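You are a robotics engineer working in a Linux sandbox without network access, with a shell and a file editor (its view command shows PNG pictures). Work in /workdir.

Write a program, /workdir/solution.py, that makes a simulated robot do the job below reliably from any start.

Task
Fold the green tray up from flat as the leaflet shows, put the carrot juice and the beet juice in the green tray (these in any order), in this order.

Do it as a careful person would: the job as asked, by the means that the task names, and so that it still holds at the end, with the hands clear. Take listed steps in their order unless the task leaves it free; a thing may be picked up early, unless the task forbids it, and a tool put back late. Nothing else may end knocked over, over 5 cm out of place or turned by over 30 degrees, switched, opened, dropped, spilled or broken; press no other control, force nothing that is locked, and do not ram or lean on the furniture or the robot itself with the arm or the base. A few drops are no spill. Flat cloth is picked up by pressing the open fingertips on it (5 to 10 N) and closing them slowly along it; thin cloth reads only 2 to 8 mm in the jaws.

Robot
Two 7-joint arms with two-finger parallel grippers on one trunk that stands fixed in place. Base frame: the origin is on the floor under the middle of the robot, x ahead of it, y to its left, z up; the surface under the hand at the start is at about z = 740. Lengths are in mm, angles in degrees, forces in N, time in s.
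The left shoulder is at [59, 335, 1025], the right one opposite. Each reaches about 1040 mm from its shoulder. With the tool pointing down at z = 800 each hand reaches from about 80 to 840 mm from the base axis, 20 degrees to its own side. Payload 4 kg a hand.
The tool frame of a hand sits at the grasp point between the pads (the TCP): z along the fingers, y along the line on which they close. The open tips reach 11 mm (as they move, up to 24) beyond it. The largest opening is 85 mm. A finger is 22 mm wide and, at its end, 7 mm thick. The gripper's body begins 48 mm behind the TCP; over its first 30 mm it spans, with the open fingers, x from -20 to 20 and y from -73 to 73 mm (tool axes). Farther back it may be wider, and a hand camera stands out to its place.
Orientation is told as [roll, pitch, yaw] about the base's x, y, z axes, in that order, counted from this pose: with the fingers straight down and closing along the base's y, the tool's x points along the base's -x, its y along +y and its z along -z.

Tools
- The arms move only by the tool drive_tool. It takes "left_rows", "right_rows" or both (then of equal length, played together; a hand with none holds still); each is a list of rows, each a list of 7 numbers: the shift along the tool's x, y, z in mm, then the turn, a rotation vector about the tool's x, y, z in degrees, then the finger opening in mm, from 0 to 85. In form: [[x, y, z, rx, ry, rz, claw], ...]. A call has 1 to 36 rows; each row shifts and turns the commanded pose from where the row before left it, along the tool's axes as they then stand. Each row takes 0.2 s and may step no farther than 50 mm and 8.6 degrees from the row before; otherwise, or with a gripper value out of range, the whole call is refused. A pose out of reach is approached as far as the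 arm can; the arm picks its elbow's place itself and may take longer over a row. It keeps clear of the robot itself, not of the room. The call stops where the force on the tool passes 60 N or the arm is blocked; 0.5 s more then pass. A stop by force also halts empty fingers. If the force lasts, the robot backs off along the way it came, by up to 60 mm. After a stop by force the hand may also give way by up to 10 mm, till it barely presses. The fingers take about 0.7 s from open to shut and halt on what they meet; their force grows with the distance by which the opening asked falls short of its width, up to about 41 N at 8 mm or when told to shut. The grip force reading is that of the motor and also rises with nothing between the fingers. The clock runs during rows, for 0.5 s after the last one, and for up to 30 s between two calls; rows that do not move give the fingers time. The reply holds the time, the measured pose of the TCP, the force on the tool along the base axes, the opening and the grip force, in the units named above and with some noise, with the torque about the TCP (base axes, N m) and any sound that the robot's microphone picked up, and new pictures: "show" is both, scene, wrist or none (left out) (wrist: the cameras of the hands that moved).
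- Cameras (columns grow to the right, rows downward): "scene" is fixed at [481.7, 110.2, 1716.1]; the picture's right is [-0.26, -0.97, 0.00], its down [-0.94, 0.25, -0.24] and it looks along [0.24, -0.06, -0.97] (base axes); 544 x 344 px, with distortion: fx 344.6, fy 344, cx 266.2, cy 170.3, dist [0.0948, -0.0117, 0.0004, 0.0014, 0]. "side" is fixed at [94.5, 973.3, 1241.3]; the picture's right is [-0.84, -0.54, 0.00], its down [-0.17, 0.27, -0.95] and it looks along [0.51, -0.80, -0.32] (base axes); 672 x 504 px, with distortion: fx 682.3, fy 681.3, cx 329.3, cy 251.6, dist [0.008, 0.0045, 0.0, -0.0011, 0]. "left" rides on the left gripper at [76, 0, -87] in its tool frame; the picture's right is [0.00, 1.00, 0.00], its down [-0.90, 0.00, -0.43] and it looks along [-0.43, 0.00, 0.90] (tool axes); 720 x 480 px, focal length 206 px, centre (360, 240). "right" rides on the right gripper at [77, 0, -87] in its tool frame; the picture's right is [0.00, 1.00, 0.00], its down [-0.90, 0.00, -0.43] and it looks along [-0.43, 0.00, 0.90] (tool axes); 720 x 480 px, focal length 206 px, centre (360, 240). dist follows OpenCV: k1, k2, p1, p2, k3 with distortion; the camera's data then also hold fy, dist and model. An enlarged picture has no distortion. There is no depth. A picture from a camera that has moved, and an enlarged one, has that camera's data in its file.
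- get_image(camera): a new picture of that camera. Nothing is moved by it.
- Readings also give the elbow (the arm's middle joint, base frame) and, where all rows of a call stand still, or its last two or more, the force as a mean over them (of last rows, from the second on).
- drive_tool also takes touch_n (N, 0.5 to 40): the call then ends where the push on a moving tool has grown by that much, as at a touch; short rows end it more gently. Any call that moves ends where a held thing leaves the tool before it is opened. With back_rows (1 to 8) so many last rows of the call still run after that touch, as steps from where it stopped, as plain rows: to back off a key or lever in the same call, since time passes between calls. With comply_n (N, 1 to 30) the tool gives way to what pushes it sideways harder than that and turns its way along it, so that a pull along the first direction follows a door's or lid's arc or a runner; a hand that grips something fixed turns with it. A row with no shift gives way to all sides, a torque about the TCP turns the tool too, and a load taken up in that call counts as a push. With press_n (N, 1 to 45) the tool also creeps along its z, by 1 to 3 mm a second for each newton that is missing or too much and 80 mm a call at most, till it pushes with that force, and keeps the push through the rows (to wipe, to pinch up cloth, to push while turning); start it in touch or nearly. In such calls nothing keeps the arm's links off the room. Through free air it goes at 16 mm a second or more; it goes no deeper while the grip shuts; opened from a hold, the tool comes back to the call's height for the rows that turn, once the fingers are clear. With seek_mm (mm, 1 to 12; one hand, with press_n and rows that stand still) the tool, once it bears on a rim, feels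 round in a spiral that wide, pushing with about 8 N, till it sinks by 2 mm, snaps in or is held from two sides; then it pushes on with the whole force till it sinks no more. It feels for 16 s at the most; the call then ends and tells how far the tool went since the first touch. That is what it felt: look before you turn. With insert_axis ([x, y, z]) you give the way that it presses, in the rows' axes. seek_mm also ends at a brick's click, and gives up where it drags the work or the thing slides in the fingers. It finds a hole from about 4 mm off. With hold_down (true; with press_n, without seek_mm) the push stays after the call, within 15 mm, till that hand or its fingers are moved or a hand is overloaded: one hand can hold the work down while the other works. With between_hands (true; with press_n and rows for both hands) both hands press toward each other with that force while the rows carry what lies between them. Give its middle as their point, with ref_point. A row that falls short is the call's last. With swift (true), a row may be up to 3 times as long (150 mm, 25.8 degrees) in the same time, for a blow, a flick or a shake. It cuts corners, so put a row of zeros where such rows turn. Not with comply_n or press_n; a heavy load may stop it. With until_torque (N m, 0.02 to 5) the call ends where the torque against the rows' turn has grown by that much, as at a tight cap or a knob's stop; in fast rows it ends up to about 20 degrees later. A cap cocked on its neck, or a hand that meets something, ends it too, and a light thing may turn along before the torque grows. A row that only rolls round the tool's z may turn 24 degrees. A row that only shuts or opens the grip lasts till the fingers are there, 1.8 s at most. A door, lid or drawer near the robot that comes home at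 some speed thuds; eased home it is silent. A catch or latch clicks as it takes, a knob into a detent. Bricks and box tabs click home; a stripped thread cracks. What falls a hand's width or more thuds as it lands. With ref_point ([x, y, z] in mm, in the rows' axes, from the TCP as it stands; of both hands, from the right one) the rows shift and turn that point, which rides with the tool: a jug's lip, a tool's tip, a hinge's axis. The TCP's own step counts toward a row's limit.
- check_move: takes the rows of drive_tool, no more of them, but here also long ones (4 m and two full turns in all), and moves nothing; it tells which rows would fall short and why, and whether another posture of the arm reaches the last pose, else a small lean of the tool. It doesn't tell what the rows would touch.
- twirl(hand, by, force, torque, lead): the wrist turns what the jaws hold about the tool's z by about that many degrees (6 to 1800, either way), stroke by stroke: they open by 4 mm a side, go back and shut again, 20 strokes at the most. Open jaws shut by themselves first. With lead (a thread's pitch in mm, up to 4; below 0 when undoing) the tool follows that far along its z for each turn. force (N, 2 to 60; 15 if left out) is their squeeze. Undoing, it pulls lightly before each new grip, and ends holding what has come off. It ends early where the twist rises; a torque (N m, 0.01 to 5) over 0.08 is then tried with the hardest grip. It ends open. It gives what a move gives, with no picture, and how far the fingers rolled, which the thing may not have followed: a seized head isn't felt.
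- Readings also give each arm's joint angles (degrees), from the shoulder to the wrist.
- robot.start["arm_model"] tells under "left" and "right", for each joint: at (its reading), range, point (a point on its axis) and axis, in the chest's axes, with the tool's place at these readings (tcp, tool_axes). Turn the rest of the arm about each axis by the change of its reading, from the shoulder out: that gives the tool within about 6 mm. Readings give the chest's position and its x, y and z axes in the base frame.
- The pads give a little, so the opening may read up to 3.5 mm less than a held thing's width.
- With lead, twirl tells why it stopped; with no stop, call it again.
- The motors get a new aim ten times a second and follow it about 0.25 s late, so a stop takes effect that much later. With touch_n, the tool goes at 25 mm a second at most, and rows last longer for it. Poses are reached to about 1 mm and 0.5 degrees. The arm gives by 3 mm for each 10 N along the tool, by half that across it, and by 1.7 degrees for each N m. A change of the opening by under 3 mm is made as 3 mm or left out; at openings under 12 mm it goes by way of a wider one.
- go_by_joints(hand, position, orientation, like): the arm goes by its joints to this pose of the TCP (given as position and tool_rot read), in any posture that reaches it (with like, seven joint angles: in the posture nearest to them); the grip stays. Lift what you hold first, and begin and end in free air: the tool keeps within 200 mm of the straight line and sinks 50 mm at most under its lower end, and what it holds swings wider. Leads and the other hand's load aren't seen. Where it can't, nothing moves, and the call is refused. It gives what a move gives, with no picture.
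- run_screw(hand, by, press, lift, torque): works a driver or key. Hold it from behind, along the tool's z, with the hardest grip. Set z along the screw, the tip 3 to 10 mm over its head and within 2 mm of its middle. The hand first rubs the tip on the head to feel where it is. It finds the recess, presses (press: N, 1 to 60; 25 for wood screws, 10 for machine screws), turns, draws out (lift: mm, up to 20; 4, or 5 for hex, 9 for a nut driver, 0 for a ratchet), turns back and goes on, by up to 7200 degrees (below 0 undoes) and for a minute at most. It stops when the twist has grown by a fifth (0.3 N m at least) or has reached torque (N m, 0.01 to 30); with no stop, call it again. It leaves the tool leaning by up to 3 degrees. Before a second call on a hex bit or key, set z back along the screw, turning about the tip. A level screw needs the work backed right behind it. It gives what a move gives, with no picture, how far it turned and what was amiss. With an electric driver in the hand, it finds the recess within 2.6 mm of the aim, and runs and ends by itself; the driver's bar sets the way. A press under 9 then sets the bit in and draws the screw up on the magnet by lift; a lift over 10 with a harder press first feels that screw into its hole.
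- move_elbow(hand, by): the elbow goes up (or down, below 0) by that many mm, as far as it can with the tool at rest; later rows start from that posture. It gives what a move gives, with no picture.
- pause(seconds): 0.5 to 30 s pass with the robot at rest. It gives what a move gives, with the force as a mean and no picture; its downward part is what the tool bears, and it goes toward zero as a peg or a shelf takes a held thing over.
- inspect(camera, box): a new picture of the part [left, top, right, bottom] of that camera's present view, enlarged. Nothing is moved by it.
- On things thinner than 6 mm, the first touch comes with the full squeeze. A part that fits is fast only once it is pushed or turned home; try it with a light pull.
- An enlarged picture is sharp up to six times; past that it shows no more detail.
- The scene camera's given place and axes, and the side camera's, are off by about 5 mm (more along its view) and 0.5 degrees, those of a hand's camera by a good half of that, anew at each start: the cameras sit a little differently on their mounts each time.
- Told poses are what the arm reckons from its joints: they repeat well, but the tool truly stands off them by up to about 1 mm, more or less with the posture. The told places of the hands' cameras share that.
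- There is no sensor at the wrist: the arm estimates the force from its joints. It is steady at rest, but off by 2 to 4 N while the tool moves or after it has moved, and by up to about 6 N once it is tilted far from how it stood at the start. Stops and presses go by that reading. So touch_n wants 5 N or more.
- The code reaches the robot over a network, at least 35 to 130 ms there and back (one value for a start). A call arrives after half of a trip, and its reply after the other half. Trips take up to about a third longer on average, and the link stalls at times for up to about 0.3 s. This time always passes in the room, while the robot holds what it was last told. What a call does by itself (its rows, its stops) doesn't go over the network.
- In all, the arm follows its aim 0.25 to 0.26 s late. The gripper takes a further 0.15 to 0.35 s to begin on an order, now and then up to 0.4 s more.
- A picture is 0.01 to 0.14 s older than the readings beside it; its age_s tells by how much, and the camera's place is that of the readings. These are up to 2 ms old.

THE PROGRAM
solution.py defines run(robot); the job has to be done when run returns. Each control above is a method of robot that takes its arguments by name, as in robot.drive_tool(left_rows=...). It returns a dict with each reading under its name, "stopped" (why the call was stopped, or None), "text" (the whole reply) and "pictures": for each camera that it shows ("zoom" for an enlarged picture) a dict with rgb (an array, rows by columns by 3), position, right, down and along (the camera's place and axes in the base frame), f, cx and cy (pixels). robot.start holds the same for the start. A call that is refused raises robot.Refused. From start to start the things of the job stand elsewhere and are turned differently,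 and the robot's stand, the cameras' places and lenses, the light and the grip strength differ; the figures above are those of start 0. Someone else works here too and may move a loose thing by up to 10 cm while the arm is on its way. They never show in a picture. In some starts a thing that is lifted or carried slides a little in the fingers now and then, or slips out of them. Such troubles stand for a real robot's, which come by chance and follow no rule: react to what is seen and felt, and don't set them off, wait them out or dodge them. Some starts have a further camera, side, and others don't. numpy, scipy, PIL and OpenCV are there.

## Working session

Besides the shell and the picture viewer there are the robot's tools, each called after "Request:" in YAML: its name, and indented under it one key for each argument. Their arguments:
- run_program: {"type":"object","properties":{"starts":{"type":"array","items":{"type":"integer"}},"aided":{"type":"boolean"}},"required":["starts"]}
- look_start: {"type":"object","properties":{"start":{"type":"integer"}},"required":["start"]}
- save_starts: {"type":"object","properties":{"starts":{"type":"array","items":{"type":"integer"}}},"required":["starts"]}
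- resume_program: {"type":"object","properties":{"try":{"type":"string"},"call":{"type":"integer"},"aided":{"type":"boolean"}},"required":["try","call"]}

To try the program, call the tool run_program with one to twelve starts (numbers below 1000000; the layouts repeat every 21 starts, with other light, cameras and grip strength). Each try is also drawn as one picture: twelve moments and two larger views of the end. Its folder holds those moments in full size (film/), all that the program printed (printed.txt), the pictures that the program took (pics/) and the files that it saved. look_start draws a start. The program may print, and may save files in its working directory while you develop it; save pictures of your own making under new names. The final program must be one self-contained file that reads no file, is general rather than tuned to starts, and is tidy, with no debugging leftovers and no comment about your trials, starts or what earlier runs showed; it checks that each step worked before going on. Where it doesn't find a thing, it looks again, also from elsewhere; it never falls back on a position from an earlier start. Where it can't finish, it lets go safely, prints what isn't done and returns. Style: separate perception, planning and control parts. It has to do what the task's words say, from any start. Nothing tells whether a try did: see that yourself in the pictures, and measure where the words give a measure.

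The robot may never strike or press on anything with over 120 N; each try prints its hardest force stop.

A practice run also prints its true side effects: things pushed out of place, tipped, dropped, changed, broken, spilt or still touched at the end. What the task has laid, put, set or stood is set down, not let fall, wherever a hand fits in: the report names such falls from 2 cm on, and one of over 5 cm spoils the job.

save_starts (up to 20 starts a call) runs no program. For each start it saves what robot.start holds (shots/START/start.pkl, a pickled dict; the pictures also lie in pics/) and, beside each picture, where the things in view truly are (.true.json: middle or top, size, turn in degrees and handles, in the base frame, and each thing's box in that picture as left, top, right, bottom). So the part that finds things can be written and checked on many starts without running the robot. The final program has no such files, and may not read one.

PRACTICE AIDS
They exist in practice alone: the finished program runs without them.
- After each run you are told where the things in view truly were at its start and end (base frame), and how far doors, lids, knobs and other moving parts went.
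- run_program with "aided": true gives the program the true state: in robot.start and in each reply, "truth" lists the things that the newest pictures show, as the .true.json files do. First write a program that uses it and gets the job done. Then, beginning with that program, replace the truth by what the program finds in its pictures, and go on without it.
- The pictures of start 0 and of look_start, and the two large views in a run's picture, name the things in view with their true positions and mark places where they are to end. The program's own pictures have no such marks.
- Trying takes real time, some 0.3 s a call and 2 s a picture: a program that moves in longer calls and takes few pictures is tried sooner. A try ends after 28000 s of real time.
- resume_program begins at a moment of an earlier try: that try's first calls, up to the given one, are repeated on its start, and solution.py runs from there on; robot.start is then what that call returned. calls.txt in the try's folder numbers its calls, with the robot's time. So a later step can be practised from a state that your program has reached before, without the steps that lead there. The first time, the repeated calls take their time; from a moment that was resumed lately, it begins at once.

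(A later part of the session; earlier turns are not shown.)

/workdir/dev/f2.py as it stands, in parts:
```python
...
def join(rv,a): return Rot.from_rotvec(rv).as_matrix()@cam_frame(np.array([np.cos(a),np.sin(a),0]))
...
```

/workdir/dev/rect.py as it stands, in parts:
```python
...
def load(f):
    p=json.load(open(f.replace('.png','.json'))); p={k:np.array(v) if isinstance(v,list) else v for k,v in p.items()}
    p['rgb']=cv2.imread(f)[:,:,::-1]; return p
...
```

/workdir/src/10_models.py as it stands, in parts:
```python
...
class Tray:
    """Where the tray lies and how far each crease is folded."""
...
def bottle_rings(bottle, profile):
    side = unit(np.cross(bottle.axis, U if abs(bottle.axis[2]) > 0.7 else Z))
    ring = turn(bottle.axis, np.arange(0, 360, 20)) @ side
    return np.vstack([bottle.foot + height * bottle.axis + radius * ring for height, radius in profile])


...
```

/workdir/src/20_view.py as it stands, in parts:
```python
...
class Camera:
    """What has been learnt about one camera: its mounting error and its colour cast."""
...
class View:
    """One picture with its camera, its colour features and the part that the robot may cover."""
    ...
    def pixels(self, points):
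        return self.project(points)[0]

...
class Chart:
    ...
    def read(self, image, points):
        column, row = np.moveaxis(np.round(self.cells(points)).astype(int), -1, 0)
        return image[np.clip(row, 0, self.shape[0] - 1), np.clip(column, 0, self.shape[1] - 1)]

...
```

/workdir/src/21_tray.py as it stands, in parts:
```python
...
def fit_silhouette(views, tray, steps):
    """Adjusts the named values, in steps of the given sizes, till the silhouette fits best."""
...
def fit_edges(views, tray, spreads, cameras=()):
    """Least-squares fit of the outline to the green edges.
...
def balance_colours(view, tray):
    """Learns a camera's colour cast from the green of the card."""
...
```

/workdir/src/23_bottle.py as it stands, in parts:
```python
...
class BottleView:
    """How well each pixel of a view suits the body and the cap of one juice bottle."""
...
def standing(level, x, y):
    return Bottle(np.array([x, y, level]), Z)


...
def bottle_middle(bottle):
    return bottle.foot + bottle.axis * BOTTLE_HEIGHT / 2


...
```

View /workdir/m.png

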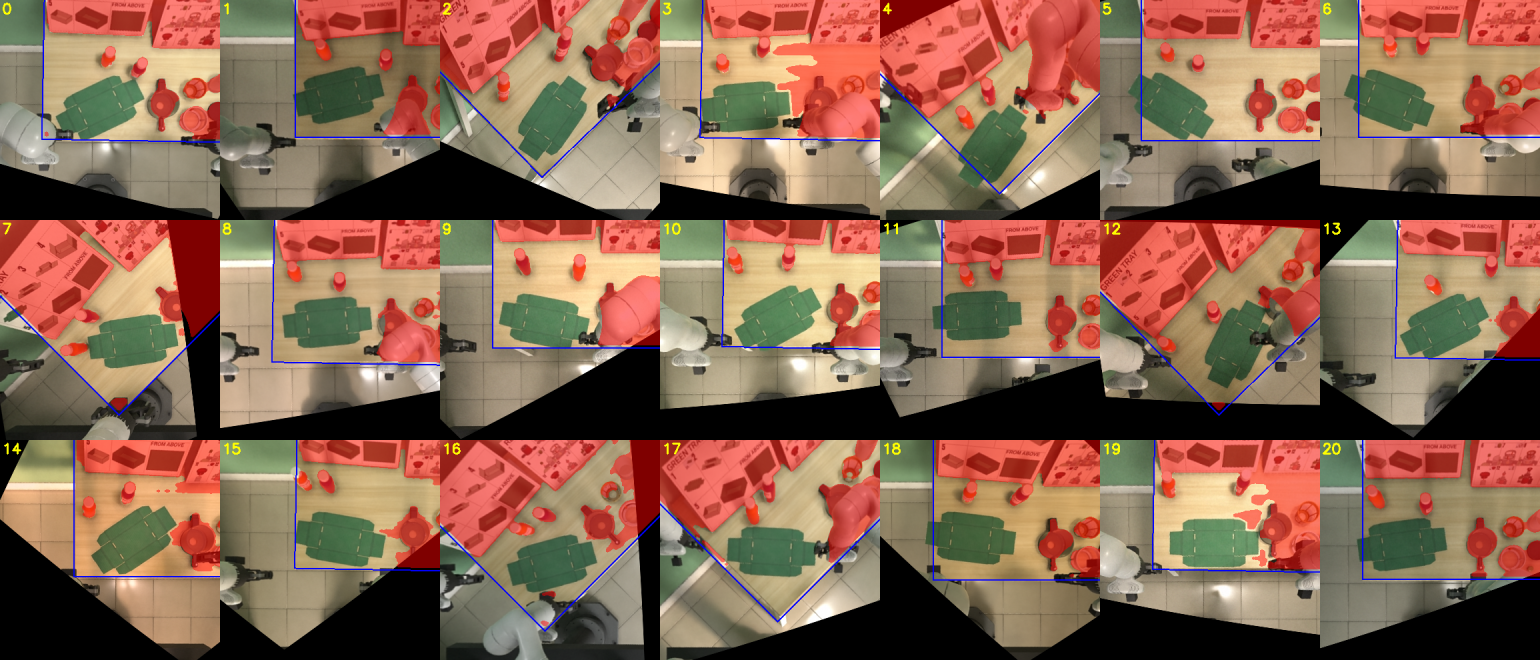

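```bash
cd /workdir; cat > dev/t_b.py <<'E'
import pickle,json,glob,time,sys
exec(''.join(open(f).read() for f in sorted(glob.glob('/workdir/src/[012]*.py'))))
rows=[]
for n,cam in ((3,'scene'),(6,'scene'),(7,'scene'),(19,'scene'),(20,'scene'),(0,'side'),(4,'left'),(14,'left')):
    s=pickle.load(open(f'/workdir/shots/{n}/start.pkl','rb'))
    T={t['name']:t for t in json.load(open(f'/workdir/shots/{n}/pics/000_scene.true.json'))['things']}
    v=View(Camera(cam),s['pictures'][cam],s); g=T['green tray']
    tr=Tray(740.,{'x':g['centre'][0],'y':g['centre'][1],'yaw':g['yaw']}); balance_colours(v,tr)
    tr2=fit_silhouette([v],tr,dict.fromkeys(PLACE,4.)); v.camera.mount[:3]=v.told_axes.T@(tr.origin-tr2.origin)
    fit_edges([v],tr,{},[v.camera])
    col=[]
    for j in JUICES:
        b=standing(740,*T[j+' juice']['centre'][:2]); sg=BottleView(v,j)
        c=v.pixels(bottle_middle(b)); h=24 if cam=='scene' else 48; k=96//h
        M=np.array([[k,0,96-c[0]*k],[0,k,96-c[1]*k]])
        im=cv2.warpAffine(s['pictures'][cam]['rgb'][...,::-1].copy(),M,(192,192),flags=cv2.INTER_CUBIC)
        f=cv2.warpAffine(np.dstack([(sg.cap+1)*127,(sg.body+1)*60,sg.juice*255]).astype(np.uint8),M,(192,192))
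        for pr in (BOTTLE_BODY,BOTTLE_CAP):
            for x in (im,f): cv2.polylines(x,[cv2.convexHull(((v.pixels(bottle_rings(b,pr))-c)*k+96).round().astype(np.int32))],True,(255,255,0),1)
        col+=[im,f]
    rows.append(np.vstack(col))
cv2.imwrite('/workdir/m.png',np.hstack(rows))
E
python dev/t_b.py
```

```text
(no output)
```

View /workdir/m.png

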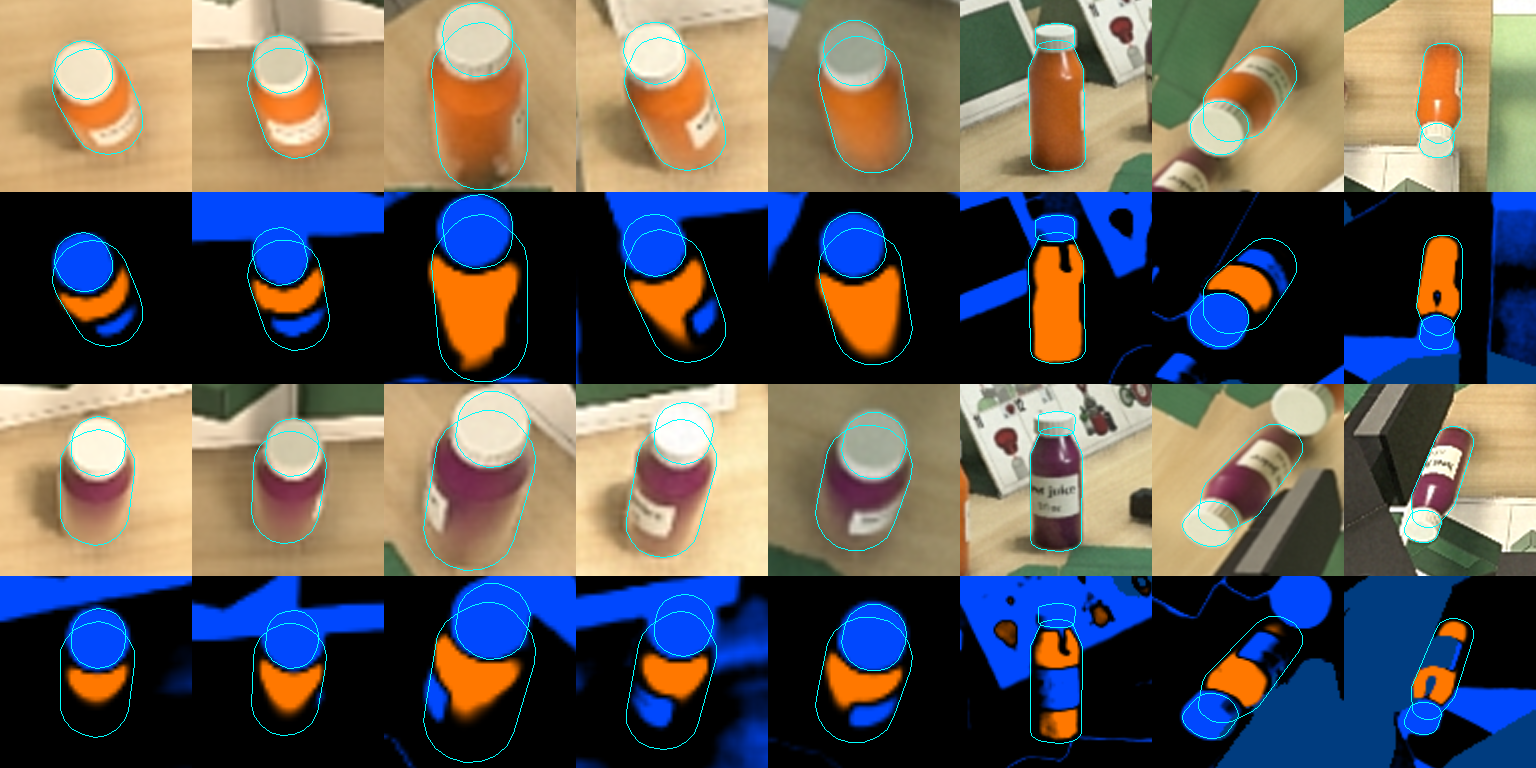

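```bash
cd /workdir; ls; ls dev src; wc -l src/*.py; cat src/00_head.py src/10_models.py
```

```text
dev
m.png
m_lay0.png
m_lay1.png
m_scene0.png
m_scene1.png
pics
runs
shots
solution.py
src
start0
dev:
col.py
e1.py
e10.py
e11.py
e12.py
e2.py
e3.py
e4.py
e5.py
e6.py
e7.py
e8.py
e9.py
f1.py
f2.py
f3.py
kin.py
lay.py
lib0.py
mk.sh
mont.py
rect.py
s1.py
s2.py
s3.py
t_b.py
t_scene.py

src:
00_head.py
10_models.py
20_view.py
21_tray.py
22_table.py
23_bottle.py
   96 src/00_head.py
  167 src/10_models.py
  132 src/20_view.py
  141 src/21_tray.py
   58 src/22_table.py
  100 src/23_bottle.py
  694 total
"""Folds the green tray up from its flat blank and stands both juice bottles in it.

One hand presses the tray's floor on the table while the other folds: long walls, ears, then
each end rolled over the ears until its tabs catch.  Every step is checked in the pictures
against a model of the folded card and is repeated where it did not take.

Lengths are in mm, angles in degrees, forces in N.  The tray's own frame has u along its
length towards the robot's right, v across it away from the robot, and z up from the table.
"""
import re
from collections import namedtuple

import cv2
import numpy as np
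from scipy.spatial.transform import Rotation

HANDS = ("left", "right")
U, V, Z = np.eye(3)


class GiveUp(Exception):
    """The job cannot be finished."""


# ======================================================================== geometry

def sin(degrees):
    return np.sin(np.radians(degrees))


def cos(degrees):
    return np.cos(np.radians(degrees))


def dot(a, b):
    return (a * b).sum(-1)


def unit(v):
    return v / np.maximum(np.linalg.norm(v, axis=-1, keepdims=True), 1e-9)


def heading(degrees):
    return np.array([cos(degrees), sin(degrees), 0.0])


def azimuth(v):
    return np.degrees(np.arctan2(v[..., 1], v[..., 0]))


def angle_between(a, b):
    return np.degrees(np.arccos(np.clip(dot(a, b), -1, 1)))


def angle_about(a, b, axis):
    return np.degrees(np.arctan2(dot(np.cross(a, b), axis), dot(a, b)))


def turn(axis, degrees):
    """Rotation matrix, or a stack of them for an array of angles."""
    return Rotation.from_rotvec(np.multiply.outer(np.radians(degrees), unit(axis))).as_matrix()


def grid(*axes):
    return np.stack(np.meshgrid(*axes, indexing="ij"), -1).reshape(-1, len(axes)).astype(float)


def along_outline(polygon, spacing):
    """Evenly spread points on a closed polygon and the direction of the side each lies on."""
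    points, directions = [], []
    for a, b in zip(polygon, np.roll(polygon, -1, 0)):
        count = int(round(np.linalg.norm(b - a) / spacing))
        points += [a + (b - a) * (i + 0.5) / count for i in range(count)]
        directions += [unit(b - a)] * count
    return np.reshape(points, (-1, 3)), np.reshape(directions, (-1, 3))


def tool_axes(camera_side, lean_towards=U, lean=0.0):
    """Tool axes with the fingers down, the camera on the given side and the wrist leant over."""
    upright = np.column_stack([camera_side, np.cross(-Z, camera_side), -Z])
    return turn(np.cross(Z, lean_towards), lean) @ upright


FINGERS_DOWN = tool_axes(-U)


def axes_from_reading(roll_pitch_yaw):
    return Rotation.from_euler("xyz", roll_pitch_yaw, degrees=True).as_matrix() @ FINGERS_DOWN


def reading_from_axes(axes):
    return Rotation.from_matrix(axes @ FINGERS_DOWN.T).as_euler("xyz", degrees=True)


Pose = namedtuple("Pose", "point axes opening")


# ======================================================================== models

CARD = 1.6                      # thickness of the card
HALF_LENGTH, HALF_WIDTH = 90.5, 55.7
WALL = 51.5                     # height of a long wall
EAR_CREASE = 88.3
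END_FLAP = 106.5                # outer wall, top strip and inner wall, laid flat

Panel = namedtuple("Panel", "parent crease outward outline")


def blank_panels():
    """The panels of the flat blank, parents first, keyed by kind and side."""
    def shape(su, sv, corners):
        return np.array([[su * u, sv * v, 0.0] for u, v in corners])

    def both_halves(corners):
        return corners + [(u, -v) for u, v in reversed(corners)]

    floor = both_halves([(-HALF_LENGTH, HALF_WIDTH), (HALF_LENGTH, HALF_WIDTH)])
    panels = {"floor": Panel(None, None, None, shape(1, 1, floor))}
    wall = [(-EAR_CREASE, HALF_WIDTH), (-EAR_CREASE, 107.2), (EAR_CREASE, 107.2), (EAR_CREASE, HALF_WIDTH)]
    ear = [(EAR_CREASE, 58.3), (EAR_CREASE, 106), (113, 104.5), (139.4, 90.5), (139.4, 62.3), (135.4, 58.3)]
    for sv in (-1, 1):
        panels["wall", sv] = Panel("floor", sv * HALF_WIDTH * V, sv * V, shape(1, sv, wall))
        for su in (-1, 1):
            panels["ear", su, sv] = Panel(("wall", sv), su * EAR_CREASE * U, su * U, shape(su, sv, ear))
    end = {"outer": [(HALF_LENGTH, 56.5), (142.4, 56.5)],
           "top": [(142.4, 54.5), (146.9, 54.5)],
           "inner": [(146.9, 53.3), (HALF_LENGTH + END_FLAP, 50.5)]}
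    for su in (-1, 1):
        parent = "floor"
        for kind, corners in end.items():
            panels[kind, su] = Panel(parent, su * corners[0][0] * U, su * U, shape(su, 1, both_halves(corners)))
            parent = (kind, su)
    return panels


PANELS = blank_panels()
CREASES = [key for key in PANELS if key != "floor"]


class Tray:
    """Where the tray lies and how far each crease is folded."""

    def __init__(self, level, values):
        self.level = level
        self.values = dict.fromkeys(CREASES, 0.0) | values

    def __getitem__(self, key):
        return self.values[key]

    def changed(self, values):
        return Tray(self.level, self.values | values)

    @property
    def place(self):
        return np.array([self["x"], self["y"], self["yaw"]])

    @property
    def origin(self):
        return np.array([self["x"], self["y"], self.level])

    @property
    def axes(self):
        return turn(Z, self["yaw"])

    def to_base(self, pose):
        return Pose(self.origin + self.axes @ pose.point, self.axes @ pose.axes, pose.opening)

    def panel_frames(self):
        """For each panel the rotation and shift that take its flat outline to the base frame."""
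        frames = {"floor": (self.axes, self.origin + CARD / 2 * Z)}
        for key in CREASES:
            panel = PANELS[key]
            axes, shift = frames[panel.parent]
            folded = axes @ turn(np.cross(panel.outward, Z), self[key])
            frames[key] = (folded, shift + (axes - folded) @ panel.crease)
        return frames

    def outlines(self):
        return [PANELS[key].outline @ axes.T + shift for key, (axes, shift) in self.panel_frames().items()]

    def rim(self, spacing=25.0):
        """Points round all panels, in the tray's frame."""
        points = np.vstack([np.vstack([o, along_outline(o, spacing)[0]]) for o in self.outlines()])
        return (points - self.origin) @ self.axes


BOTTLE_RADIUS, BOTTLE_HEIGHT = 26.0, 132.0
BOTTLE_BODY = ((0, 24.5), (3, 26), (93, 26), (116, 16))     # height, radius
BOTTLE_CAP = ((118, 18), (132, 18))

Bottle = namedtuple("Bottle", "foot axis")


def bottle_rings(bottle, profile):
    side = unit(np.cross(bottle.axis, U if abs(bottle.axis[2]) > 0.7 else Z))
    ring = turn(bottle.axis, np.arange(0, 360, 20)) @ side
    return np.vstack([bottle.foot + height * bottle.axis + radius * ring for height, radius in profile])


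PAD_HALF_WIDTH, PAD_THICKNESS = 11.0, 7.0


def finger_reach(opening):
    """How far the fingertips stand beyond the tool's centre: the fingers swing on links."""
    link, shut = 57.15, sin(-6)
    return 24 - link * (np.sqrt(1 - shut ** 2) - np.sqrt(1 - (shut + opening / 2 / link) ** 2))


def tips_at(point, axes, opening):
    """The pose that puts the middle between the fingertips at a point."""
    return Pose(point - finger_reach(opening) * axes[:, 2], axes, opening)


def hand_spheres(pose):
    """Centres and radii of spheres that cover fingers, camera and wrist."""
    tip, half = finger_reach(pose.opening), pose.opening / 2
    spheres = [(0, 0, -70, 28), (0, 0, -108, 42), (0, 0, -155, 48), (0, 0, -205, 48), (0, 0, -255, 48),
               (0, 0, -305, 52), (84, 0, -98, 27), (55, 0, -114, 13)]
    for side in (-1, 1):
        spheres += [(0, side * (half + 3), tip - 9, 11), (0, side * (half + 4), tip - 28, 12),
                    (0, side * (0.85 * half + 20), tip - 54, 17), (0, side * (46 + 0.22 * half), -60, 20),
                    (62, side * 20, -168, 31)]
    spheres = np.array(spheres, float)
    return pose.point[..., None, :] + spheres[:, :3] @ np.swapaxes(pose.axes, -1, -2), spheres[:, 3]


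SHOULDER = np.array([60.0, 333.0, 1025.0])      # of the left arm; the right one is its mirror image
UPPER_ARM, FOREARM, WRIST_TO_TOOL = 421.0, 314.0, 309.5
JOINT_LIMITS = np.array([175, 126, 175, 145, 175, 117, 175.0])
MIRROR = {"left": np.ones(3), "right": np.array([1.0, -1.0, 1.0])}


def arm_posture(hand, pose, swivel):
    """Joint angles for a pose with the elbow swung outwards by swivel, and the reach to spare."""
    mirror = MIRROR[hand]
    y, z = pose.axes[..., 1] * mirror * mirror[1], pose.axes[..., 2] * mirror
    wrist = pose.point * mirror - WRIST_TO_TOOL * z - SHOULDER
    distance = np.linalg.norm(wrist, axis=-1, keepdims=True)
    line, length = wrist / distance, np.minimum(distance, UPPER_ARM + FOREARM - 0.5)
    ahead = (UPPER_ARM ** 2 - FOREARM ** 2 + length ** 2) / (2 * length)
    up = unit(Z - line * line[..., 2:])
    aside = np.sqrt(np.maximum(UPPER_ARM ** 2 - ahead ** 2, 0))
    elbow = ahead * line + aside * (cos(swivel) * up + sin(swivel) * np.cross(up, line))
    upper, fore = unit(elbow), unit(length * line - elbow)
    axis2, axis4, axis6 = unit(np.cross(Z, upper)), unit(np.cross(upper, fore)), unit(np.cross(fore, z))
    joints = [-azimuth(upper), angle_between(upper, Z), angle_about(axis2, axis4, upper), angle_between(upper, fore),
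              angle_about(axis4, axis6, fore), angle_between(fore, z), angle_about(axis6, -y, z)]
    return np.stack(joints, -1), UPPER_ARM + FOREARM - distance[..., 0]


def robot_spheres(reading):
    """Spheres that cover both arms as they stand in a reading."""
    centres, radii = [], []
    for hand in HANDS:
        pose = Pose(np.array(reading[hand + "_position"]), axes_from_reading(reading[hand + "_tool_rot"]),
                    np.clip(reading[hand + "_opening"], 0, 85))
        elbow, wrist = np.array(reading[hand + "_elbow"]), pose.point - WRIST_TO_TOOL * pose.axes[:, 2]
        arm = np.vstack([np.linspace(wrist, elbow, 8), np.linspace(elbow, SHOULDER * MIRROR[hand], 9)])
        spheres, sizes = hand_spheres(pose)
        centres += [spheres, arm]
        radii += [sizes, np.full(len(arm), 68.0)]
    return np.vstack(centres), np.concatenate(radii)
```

```bash
cd /workdir; cat src/20_view.py src/21_tray.py
```

```text
# ======================================================================== perception: pictures

SUBPIXEL = 4        # binary places of the coordinates handed to OpenCV's drawing functions


def fixed_point(pixels):
    return np.round(np.clip(pixels, -9000, 9000) * 2 ** SUBPIXEL).astype(np.int32)


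def sample(image, pixels, outside=0.0):
    """Bilinear look-up at an array of pixel positions (rows x columns x 2)."""
    return cv2.remap(image, pixels.astype(np.float32), None, cv2.INTER_LINEAR, borderValue=outside)


class Camera:
    """What has been learnt about one camera: its mounting error and its colour cast."""

    def __init__(self, name):
        self.name = name
        self.mount = np.zeros(6)    # shift along and turn about the camera's own axes
        self.mount_spread = (3, 3, 3, 0.3, 0.3, 0.3) if name in HANDS else (5, 5, 8, 0.5, 0.5, 0.5)
        self.cast = np.zeros(3)     # added to the logarithms of red, green and blue


class View:
    """One picture with its camera, its colour features and the part that the robot may cover."""

    def __init__(self, camera, picture, reading):
        self.camera, self.picture = camera, picture
        self.told_axes = np.column_stack([picture[k] for k in ("right", "down", "along")])
        rgb = picture["rgb"].astype(np.float32)
        self.shape = rgb.shape[:2]
        self.contrast = rgb[..., 1] - rgb[..., 0]
        self.logs = np.log(cv2.GaussianBlur(rgb, (0, 0), 0.7) + 5)
        self.covered = self.sphere_mask(*robot_spheres(reading))
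        self.classify()

    def classify(self):
        """Rates each pixel from -1 (not the card) to 1 (the card); 0 where the robot hides it."""
        self.red, self.green, self.blue = np.moveaxis(self.logs + self.camera.cast.astype(np.float32), -1, 0)
        greenness = np.clip((self.green - self.red - 0.11) / 0.14, -1, 1)
        self.woody = (self.red - self.blue > 0.3) & (self.red > np.log(90))
        self.card = np.where(self.covered & ~self.woody, np.where(greenness > 0.6, greenness, 0), greenness)

    @property
    def position(self):
        return self.picture["position"] + self.told_axes @ self.camera.mount[:3]

    def project(self, points):
        """Pixel positions and depths of points, with the camera's mounting error taken out."""
        axes = self.told_axes @ Rotation.from_rotvec(self.camera.mount[3:], degrees=True).as_matrix()
        local = (points - self.position) @ axes
        depth = np.maximum(local[..., 2], 5.0)
        x, y = local[..., 0] / depth, local[..., 1] / depth
        if self.picture.get("dist") is not None:
            k1, k2, p1, p2, k3 = self.picture["dist"]
            r2 = np.minimum(x * x + y * y, 2.0)
            gain = 1 + r2 * (k1 + r2 * (k2 + r2 * k3))
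            x, y = (x * gain + 2 * p1 * x * y + p2 * (r2 + 2 * x * x),
                    y * gain + p1 * (r2 + 2 * y * y) + 2 * p2 * x * y)
        column = self.picture["cx"] + self.picture["f"] * x
        row = self.picture["cy"] + self.picture.get("fy", self.picture["f"]) * y
        return np.stack([column, row], -1) - 0.5, local[..., 2]

    def pixels(self, points):
        return self.project(points)[0]

    def sphere_mask(self, centres, radii):
        mask = np.zeros(self.shape, np.uint8)
        for centre, radius in zip(centres, radii + 3):
            ray = centre - self.position
            distance = np.linalg.norm(ray)
            if distance < 1.2 * radius:
                continue
            rim = turn(ray, np.arange(0, 360, 24)) @ unit(np.cross(ray, [0.3, 0.5, 0.1]))
            pixels, depth = self.project(centre + rim * radius / np.sqrt(1 - (radius / distance) ** 2))
            if depth.min() > 5:
                cv2.fillConvexPoly(mask, fixed_point(pixels), 1, shift=SUBPIXEL)
        return mask > 0


def pattern_search(score, start, steps, rounds):
    """Climbs a score one coordinate at a time, halving the steps whenever none helps."""
    best, steps = np.array(start, float), np.array(steps, float)
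    best_score = score(best)
    for _ in range(rounds):
        for _ in range(12):
            before = best_score
            for change in np.vstack([np.diag(steps), -np.diag(steps)]):
                value = score(best + change)
                if value > best_score:
                    best, best_score = best + change, value
            if best_score == before:
                break
        steps = steps / 2
    return best, best_score


class Chart:
    """A square grid of cells on the table's plane."""

    LOW, SIZE = np.array([100.0, -700.0]), np.array([1100.0, 1400.0])

    def __init__(self, level, cell):
        self.cell = cell
        self.shape = tuple((self.SIZE / cell).astype(int))
        cells = grid(np.arange(self.shape[0]), np.arange(self.shape[1])).reshape(*self.shape, 2)
        self.points = np.dstack([self.LOW + cells * cell, np.full(self.shape, level)])

    def cells(self, points):
        """Column and row of points."""
        return ((points[..., :2] - self.LOW) / self.cell)[..., ::-1]

    def lay(self, view, image, outside=0.0):
        pixels, depth = view.project(self.points)
        return np.where(depth > 20, sample(image.astype(np.float32), pixels, outside), outside).astype(np.float32)

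    def read(self, image, points):
        column, row = np.moveaxis(np.round(self.cells(points)).astype(int), -1, 0)
        return image[np.clip(row, 0, self.shape[0] - 1), np.clip(column, 0, self.shape[1] - 1)]

    def draw(self, polygons):
        mask = np.zeros(self.shape, np.uint8)
        for polygon in polygons:
            cv2.fillConvexPoly(mask, fixed_point(self.cells(polygon)), 1, shift=SUBPIXEL)
        return mask


def disc(radius):
    return cv2.getStructuringElement(cv2.MORPH_ELLIPSE, (2 * radius + 1, 2 * radius + 1))


# ======================================================================== perception: the tray

PLACE = ("x", "y", "yaw")
CARD_GREEN = (0.40, 0.36)       # log ratios of green to red and to blue in neutral light
EDGE_SAMPLES = {key: along_outline(panel.outline, 5.0) for key, panel in PANELS.items()}


def facing_frames(view, tray):
    """Panel frames moved to the card's face that looks at the camera."""
    eye, frames = view.position, {}
    for key, (axes, shift) in tray.panel_frames().items():
        frames[key] = (axes, shift + CARD / 2 * np.sign((eye - shift) @ axes[:, 2]) * axes[:, 2])
    return frames


def tray_silhouette(view, tray):
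    outlines = [PANELS[key].outline @ axes.T + shift for key, (axes, shift) in facing_frames(view, tray).items()]
    pixels = fixed_point(view.pixels(np.vstack(outlines)))
    mask = np.zeros(view.shape, np.uint8)
    for polygon in np.split(pixels, np.cumsum([len(o) for o in outlines])[:-1]):
        cv2.fillConvexPoly(mask, polygon, 1, shift=SUBPIXEL)
    return mask


def overlap(views, tray):
    """Green pixels less other pixels inside the tray's silhouette."""
    total = 0.0
    for view in views:
        mask = tray_silhouette(view, tray)
        total += cv2.mean(view.card, mask)[0] * cv2.countNonZero(mask)
    return total


def agreement(views, tray):
    """From -1 to 1: how green the silhouette is and how little green lies right round it."""
    inside, around = [], []
    for view in views:
        mask = tray_silhouette(view, tray)
        inside.append(view.card[(cv2.erode(mask, disc(1)) > 0) & ~view.covered])
        around.append(view.card[(cv2.dilate(mask, disc(6)) > cv2.dilate(mask, disc(2))) & ~view.covered])
    inside, around = np.concatenate(inside), np.concatenate(around)
    return min(inside.mean(), (1 - around.clip(0).mean() * 3)) if min(len(inside), len(around)) > 100 else -1.0


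def search_tray(views, tray):
    """Finds the tray, folded as given, anywhere on the table."""
    chart = Chart(tray.level, 4.0)
    green = sum(chart.lay(view, view.card) for view in views)
    best, half = (-np.inf, None), 58
    middle = chart.points[half, half]
    for yaw in np.arange(tray["yaw"] - 90, tray["yaw"] + 90, 4.0):
        shape = chart.draw(tray.changed({"x": middle[0], "y": middle[1], "yaw": yaw}).outlines())
        shape = shape[:2 * half + 1, :2 * half + 1].astype(np.float32)
        border = cv2.dilate(shape, disc(5)) - shape
        match = cv2.filter2D(green, -1, shape / shape.sum() - border / border.sum(), borderType=cv2.BORDER_CONSTANT)
        _, value, _, (column, row) = cv2.minMaxLoc(match)
        if value > best[0]:
            best = (value, (*chart.points[row, column, :2], yaw))
    return fit_silhouette(views, tray.changed(dict(zip(PLACE, best[1]))), dict.fromkeys(PLACE, 4.0))


def fit_silhouette(views, tray, steps):
    """Adjusts the named values, in steps of the given sizes, till the silhouette fits best."""
    def with_values(values):
        return tray.changed(dict(zip(steps, values)))

    start = [tray[key] for key in steps]
    return with_values(pattern_search(lambda v: overlap(views, with_values(v)), start, list(steps.values()), 3)[0])


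def edge_points(view, tray, nudge=0.0):
    """Pixel positions of the sample points on all panels' edges, moved along the edges by nudge."""
    frames = facing_frames(view, tray)
    return view.pixels(np.vstack([(points + nudge * directions) @ frames[key][0].T + frames[key][1]
                                  for key, (points, directions) in EDGE_SAMPLES.items()]))


def find_edges(view, tray, search):
    """Which edge samples lie on the silhouette, their normals, and where the green really ends."""
    pixels = edge_points(view, tray)
    normals = unit(edge_points(view, tray, 1.0) - pixels)[:, ::-1] * [1, -1]
    offsets = np.arange(-search - 2, search + 2.1, 0.5)
    mask = tray_silhouette(view, tray).astype(np.float32)
    ends = sample(mask, pixels[:, None] + np.array([-2.5, 2.5])[:, None] * normals[:, None])
    normals = normals * np.where(ends[:, :1] >= ends[:, 1:], 1, -1)
    lines = pixels[:, None] + offsets[:, None] * normals[:, None]
    free = sample(view.covered.astype(np.float32), lines, 1.0).max(1) == 0
    card, contrast = sample(view.card, lines), sample(view.contrast, lines)
    drop = card[:, :-8] - card[:, 8:] - 0.02 * np.abs(offsets[4:-4])
    window = drop.argmax(1)[:, None] + np.arange(9)
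    profile = np.take_along_axis(contrast, window, 1)
    green, other = profile[:, :2].mean(1), profile[:, -2:].mean(1)
    share = np.clip((profile - other[:, None]) / np.maximum(green - other, 1)[:, None], 0, 1)
    found = offsets[window[:, 0]] + 0.5 * (share.sum(1) - 0.5)
    keep = free & (np.abs(ends[:, 0] - ends[:, 1]) > 0.9) & (drop.max(1) > 1.0) & (green - other > 8)
    return keep, normals[keep], (pixels + found[:, None] * normals)[keep]


def fit_edges(views, tray, spreads, cameras=()):
    """Least-squares fit of the outline to the green edges.

    spreads names the tray's values to adjust and how far each may be off; the mounts of the
    given cameras are adjusted as well.
    """
    prior = np.array([tray[key] for key in spreads] + [0.0] * 6 * len(cameras))
    spread = np.array(list(spreads.values()) + [s for camera in cameras for s in camera.mount_spread])
    values = np.concatenate([prior[:len(spreads)], *[camera.mount for camera in cameras]])

    def apply(values):
        for camera, mount in zip(cameras, values[len(spreads):].reshape(-1, 6)):
            camera.mount = mount
        return tray.changed(dict(zip(spreads, values)))

    for search in (7, 5, 3, 2):
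        edges = [find_edges(view, apply(values), search) for view in views]

        def misses(values):
            state = apply(values)
            return np.concatenate([dot(edge_points(view, state)[keep] - found, normals)
                                   for view, (keep, normals, found) in zip(views, edges)])

        miss = misses(values)
        slopes = np.column_stack([(misses(values + 0.05 * e) - miss) / 0.05 for e in np.eye(len(values))])
        change = np.zeros(len(values))
        for _ in range(4):
            weight = 1 / (1 + ((miss + slopes @ change) / (0.3 * search)) ** 2)
            change = -np.linalg.solve(slopes.T @ (slopes * weight[:, None]) + np.diag(spread ** -2),
                                      slopes.T @ (miss * weight) + (values - prior) / spread ** 2)
        values = values + change
    return apply(values)


def balance_colours(view, tray):
    """Learns a camera's colour cast from the green of the card."""
    inside = (cv2.erode(tray_silhouette(view, tray), disc(2)) > 0) & ~view.covered & (view.card > -0.5)
    if inside.sum() > 300:
        red, green, blue = np.median(view.logs[inside], 0)
        view.camera.cast = np.clip([green - red - CARD_GREEN[0], 0, green - blue - CARD_GREEN[1]], -0.25, 0.25)
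        view.classify()
```

```bash
cd /workdir; cat src/22_table.py src/23_bottle.py; cat dev/t_scene.py dev/t_b.py
```

```text
# ======================================================================== perception: the table

class Table:
    """The table's top and what stands on it, from pictures of the scene camera."""

    def __init__(self, views, tray):
        self.chart = chart = Chart(tray.level, 3.0)
        blank = cv2.dilate(chart.draw(tray.outlines()), disc(3))
        beside = cv2.dilate(blank, disc(10)) > blank
        wood, seen = np.zeros(chart.shape, bool), np.zeros(chart.shape, bool)
        for view in views:
            visible = chart.lay(view, view.covered, 1.0) == 0
            wood |= self.wood_in(view, beside & visible)
            seen |= visible
        wood = cv2.morphologyEx(wood.astype(np.uint8), cv2.MORPH_OPEN, disc(3))
        _, labels = cv2.connectedComponents(wood | blank)
        wood[labels != chart.read(labels, tray.origin)] = 0
        self.edges = self.near_edges(wood)
        things = (self.inside(chart.points) > 12) & (wood == 0) & (blank == 0) & (seen | ~self.ring(tray, 260))
        self.set_things(cv2.morphologyEx(things.astype(np.uint8), cv2.MORPH_OPEN, disc(2)))

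    def ring(self, tray, radius):
        return np.linalg.norm(self.chart.points - tray.origin, axis=-1) < radius

    def wood_in(self, view, beside):
        """Cells of the colour that prevails beside the blank."""
        warmth, tint, red = (cv2.GaussianBlur(self.chart.lay(view, image), (0, 0), 1.0) for image in
                             (view.red - view.blue, view.red + view.blue - 2 * view.green, view.red))
        if not beside.any():
            return beside
        usual = np.percentile(warmth[beside], 60)
        slack = np.where(red > np.log(248), 0.2, 0.075)
        return (warmth > usual - slack) & (warmth < usual + 0.25) & (np.abs(tint - np.median(tint[beside])) < 0.12)

    def near_edges(self, wood):
        """Outward normal and offset of the two edges that meet in the corner nearest the robot."""
        chart = self.chart
        points = chart.points[wood > cv2.erode(wood, disc(1))]

        def edge(direction):
            offsets = points @ heading(direction)
            bins = np.arange(offsets.max() - 150, offsets.max() + 1, 1.5)
            support = (np.abs(offsets - bins[:, None]) < 3).sum(1) - 0.5 * (offsets > bins[:, None] + 6).sum(1)
            return support.max(), heading(direction), bins[support.argmax()]

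        front = max(np.arange(150, 240, 1.0), key=lambda a: edge(a)[0] + edge(a - 90)[0])
        return [edge(front)[1:], edge(front - 90)[1:]]

    def set_things(self, things):
        self.things = things
        outside, inside = (cv2.distanceTransform(m, cv2.DIST_L2, 5) for m in (1 - things, things))
        self.distance = (outside - inside) * self.chart.cell

    def inside(self, points):
        """How far points lie within the table's near edges."""
        return np.minimum(*[offset - points @ normal for normal, offset in self.edges])


# ======================================================================== perception: the bottles

JUICES = ("carrot", "beet")


def ramp(values, start, end):
    return np.clip((values - start) / (end - start), 0, 1)


class BottleView:
    """How well each pixel of a view suits the body and the cap of one juice bottle."""

    def __init__(self, view, juice):
        self.view = view
        redness, yellowness = view.red - view.green, view.green - view.blue
        hue = ramp(yellowness, 0.45, 0.65) if juice == "carrot" else ramp(yellowness, 0.2, 0.0)
        self.juice = ramp(redness, 0.3, 0.48) * hue
        white = ramp(view.red - view.blue, 0.34, 0.22) * ramp(np.abs(redness), 0.2, 0.1) * ramp(view.green, 4.3, 4.7)
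        known = ~view.covered | view.woody | (self.juice > 0.5)
        self.body = (2 * self.juice + 1.2 * white - 1) * known
        self.cap = (2 * white - 1) * known

    def masks(self, bottle):
        """The picture's part round a bottle, with the bottle's body and cap drawn in it."""
        hulls = []
        for profile in (BOTTLE_BODY, BOTTLE_CAP):
            pixels, depth = self.view.project(bottle_rings(bottle, profile))
            hulls.append(pixels if depth.min() > 20 else np.full_like(pixels, -99))
        size = np.array(self.view.shape[::-1])
        low = np.clip(np.vstack(hulls).min(0) - 8, 0, size - 1).astype(int)
        high = np.clip(np.vstack(hulls).max(0) + 8, low + 1, size).astype(int)
        drawing = np.zeros((high - low)[::-1], np.uint8)
        for label, hull in enumerate(hulls, 1):
            cv2.fillConvexPoly(drawing, cv2.convexHull(fixed_point(hull - low)), label, shift=SUBPIXEL)
        return np.s_[low[1]:high[1], low[0]:high[0]], drawing

    def overlap(self, bottle):
        part, drawing = self.masks(bottle)
        return self.body[part][drawing == 1].sum() + self.cap[part][drawing == 2].sum()

    def likeness(self, bottle):
        """From -1 to 1: juice in the body, a white cap, and no juice right round them."""
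        part, drawing = self.masks(bottle)
        body, cap = drawing == 1, drawing == 2
        around = (cv2.dilate(drawing, disc(5)) > 0) & (cv2.dilate(drawing, disc(2)) == 0)
        if min(body.sum(), cap.sum(), around.sum()) < 10:
            return 0.0
        juice = self.juice[part]
        return (min(0.5 * (self.body[part][body].mean() + self.cap[part][cap].mean()), 4 * juice[body].mean())
                - 2 * juice[around].mean())


def standing(level, x, y):
    return Bottle(np.array([x, y, level]), Z)


def lying(level, x, y, direction):
    return Bottle(np.array([x, y, level + BOTTLE_RADIUS]) - heading(direction) * BOTTLE_HEIGHT / 2, heading(direction))


def bottle_middle(bottle):
    return bottle.foot + bottle.axis * BOTTLE_HEIGHT / 2


def fit_bottle(sights, bottle, step=8.0):
    """Moves a standing or lying bottle till it fits the pictures best."""
    middle = bottle_middle(bottle)
    if bottle.axis[2] > 0.7:
        def build(values):
            return standing(bottle.foot[2], *values)
        start = middle[:2]
    else:
        def build(values):
            return lying(middle[2] - BOTTLE_RADIUS, *values)
        start = [*middle[:2], azimuth(bottle.axis)]
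    best, _ = pattern_search(lambda v: sum(s.overlap(build(v)) for s in sights), start, [step] * len(start), 4)
    return build(best)


def search_bottle(sight, table, upright=True):
    """The likeliest bottle among all patches of the juice's colour on the table, with its likeness."""
    chart, level = table.chart, table.chart.points[0, 0, 2]
    raised = Chart(level + (70 if upright else 35), chart.cell)
    patches = (raised.lay(sight.view, sight.juice) > 0.5) & (table.inside(chart.points) > -10)
    _, _, sizes, centres = cv2.connectedComponentsWithStats(cv2.dilate(patches.astype(np.uint8), disc(3)))
    found = [(-1.0, None)]
    for size, (column, row) in zip(sizes[1:, cv2.CC_STAT_AREA], centres[1:]):
        if not 400 < size * chart.cell ** 2 < 16000:
            continue
        x, y, _ = chart.points[int(row), int(column)]
        if upright:
            guesses = [standing(level, x + dx, y + dy) for dx, dy in grid([-15, 0, 15], [-15, 0, 15])]
        else:
            guesses = [lying(level, *(np.array([x, y]) + shift * heading(a)[:2]), a)
                       for a, shift in grid(np.arange(0, 360, 15), [-20, 10, 40])]
        bottle = fit_bottle([sight], max(guesses, key=sight.overlap))
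        found.append((sight.likeness(bottle), bottle))
    return max(found, key=lambda pair: pair[0])

import pickle,json,glob,time,sys
exec(''.join(open(f).read() for f in sorted(glob.glob('/workdir/src/[012]*.py'))))
ims=[]
for n in range(21):
    s=pickle.load(open(f'/workdir/shots/{n}/start.pkl','rb'))
    T={t['name']:t for t in json.load(open(f'/workdir/shots/{n}/pics/000_scene.true.json'))['things']}
    v=View(Camera('scene'),s['pictures']['scene'],s)
    tr=search_tray([v],Tray(740.,{'x':0,'y':0,'yaw':-90.})); balance_colours(v,tr); tr=fit_edges([v],tr,dict.fromkeys(PLACE,10.)); t1=time.time()
    tb=Table([v],tr); g=T['green tray']; e=tr.place[:2]-g['centre'][:2]
    out=''
    for j in JUICES:
        sg=BottleView(v,j); l,b=search_bottle(sg,tb); l2,b2=search_bottle(sg,tb,False)
        out+=f' {j} {l:.2f} {np.round(b.foot[:2]-T[j+" juice"]["centre"][:2]-e)} lie {l2:.2f} {np.linalg.norm(bottle_middle(b2)[:2]-b.foot[:2]):.0f}'
    print(n,round(agreement([v],tr),2),[(round(azimuth(a)),round(o)) for a,o in tb.edges],out,round(time.time()-t1,1))
    im=np.dstack([tb.chart.lay(v,s['pictures']['scene']['rgb'][...,k]) for k in(2,1,0)])
    im[tb.things>0]=im[tb.things>0]*.5+[0,0,127]; im[np.abs(tb.inside(tb.chart.points))<3]=(255,0,0)
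    im=im[::-1,::-1][30:360,70:400].astype(np.uint8).copy(); cv2.putText(im,str(n),(3,20),0,.7,(0,255,255),2); ims.append(cv2.resize(im,(220,220),interpolation=cv2.INTER_AREA))
cv2.imwrite('/workdir/m.png',np.vstack([np.hstack(ims[i:i+7]) for i in range(0,21,7)]))
import pickle,json,glob,time,sys
exec(''.join(open(f).read() for f in sorted(glob.glob('/workdir/src/[012]*.py'))))
rows=[]
for n,cam in ((3,'scene'),(6,'scene'),(7,'scene'),(19,'scene'),(20,'scene'),(0,'side'),(4,'left'),(14,'left')):
    s=pickle.load(open(f'/workdir/shots/{n}/start.pkl','rb'))
    T={t['name']:t for t in json.load(open(f'/workdir/shots/{n}/pics/000_scene.true.json'))['things']}
    v=View(Camera(cam),s['pictures'][cam],s); g=T['green tray']
    tr=Tray(740.,{'x':g['centre'][0],'y':g['centre'][1],'yaw':g['yaw']}); balance_colours(v,tr)
    tr2=fit_silhouette([v],tr,dict.fromkeys(PLACE,4.)); v.camera.mount[:3]=v.told_axes.T@(tr.origin-tr2.origin)
    fit_edges([v],tr,{},[v.camera])
    col=[]
    for j in JUICES:
        b=standing(740,*T[j+' juice']['centre'][:2]); sg=BottleView(v,j)
        c=v.pixels(bottle_middle(b)); h=24 if cam=='scene' else 48; k=96//h
        M=np.array([[k,0,96-c[0]*k],[0,k,96-c[1]*k]])
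        im=cv2.warpAffine(s['pictures'][cam]['rgb'][...,::-1].copy(),M,(192,192),flags=cv2.INTER_CUBIC)
        f=cv2.warpAffine(np.dstack([(sg.cap+1)*127,(sg.body+1)*60,sg.juice*255]).astype(np.uint8),M,(192,192))
        for pr in (BOTTLE_BODY,BOTTLE_CAP):
            for x in (im,f): cv2.polylines(x,[cv2.convexHull(((v.pixels(bottle_rings(b,pr))-c)*k+96).round().astype(np.int32))],True,(255,255,0),1)
        col+=[im,f]
    rows.append(np.vstack(col))
cv2.imwrite('/workdir/m.png',np.hstack(rows))
```

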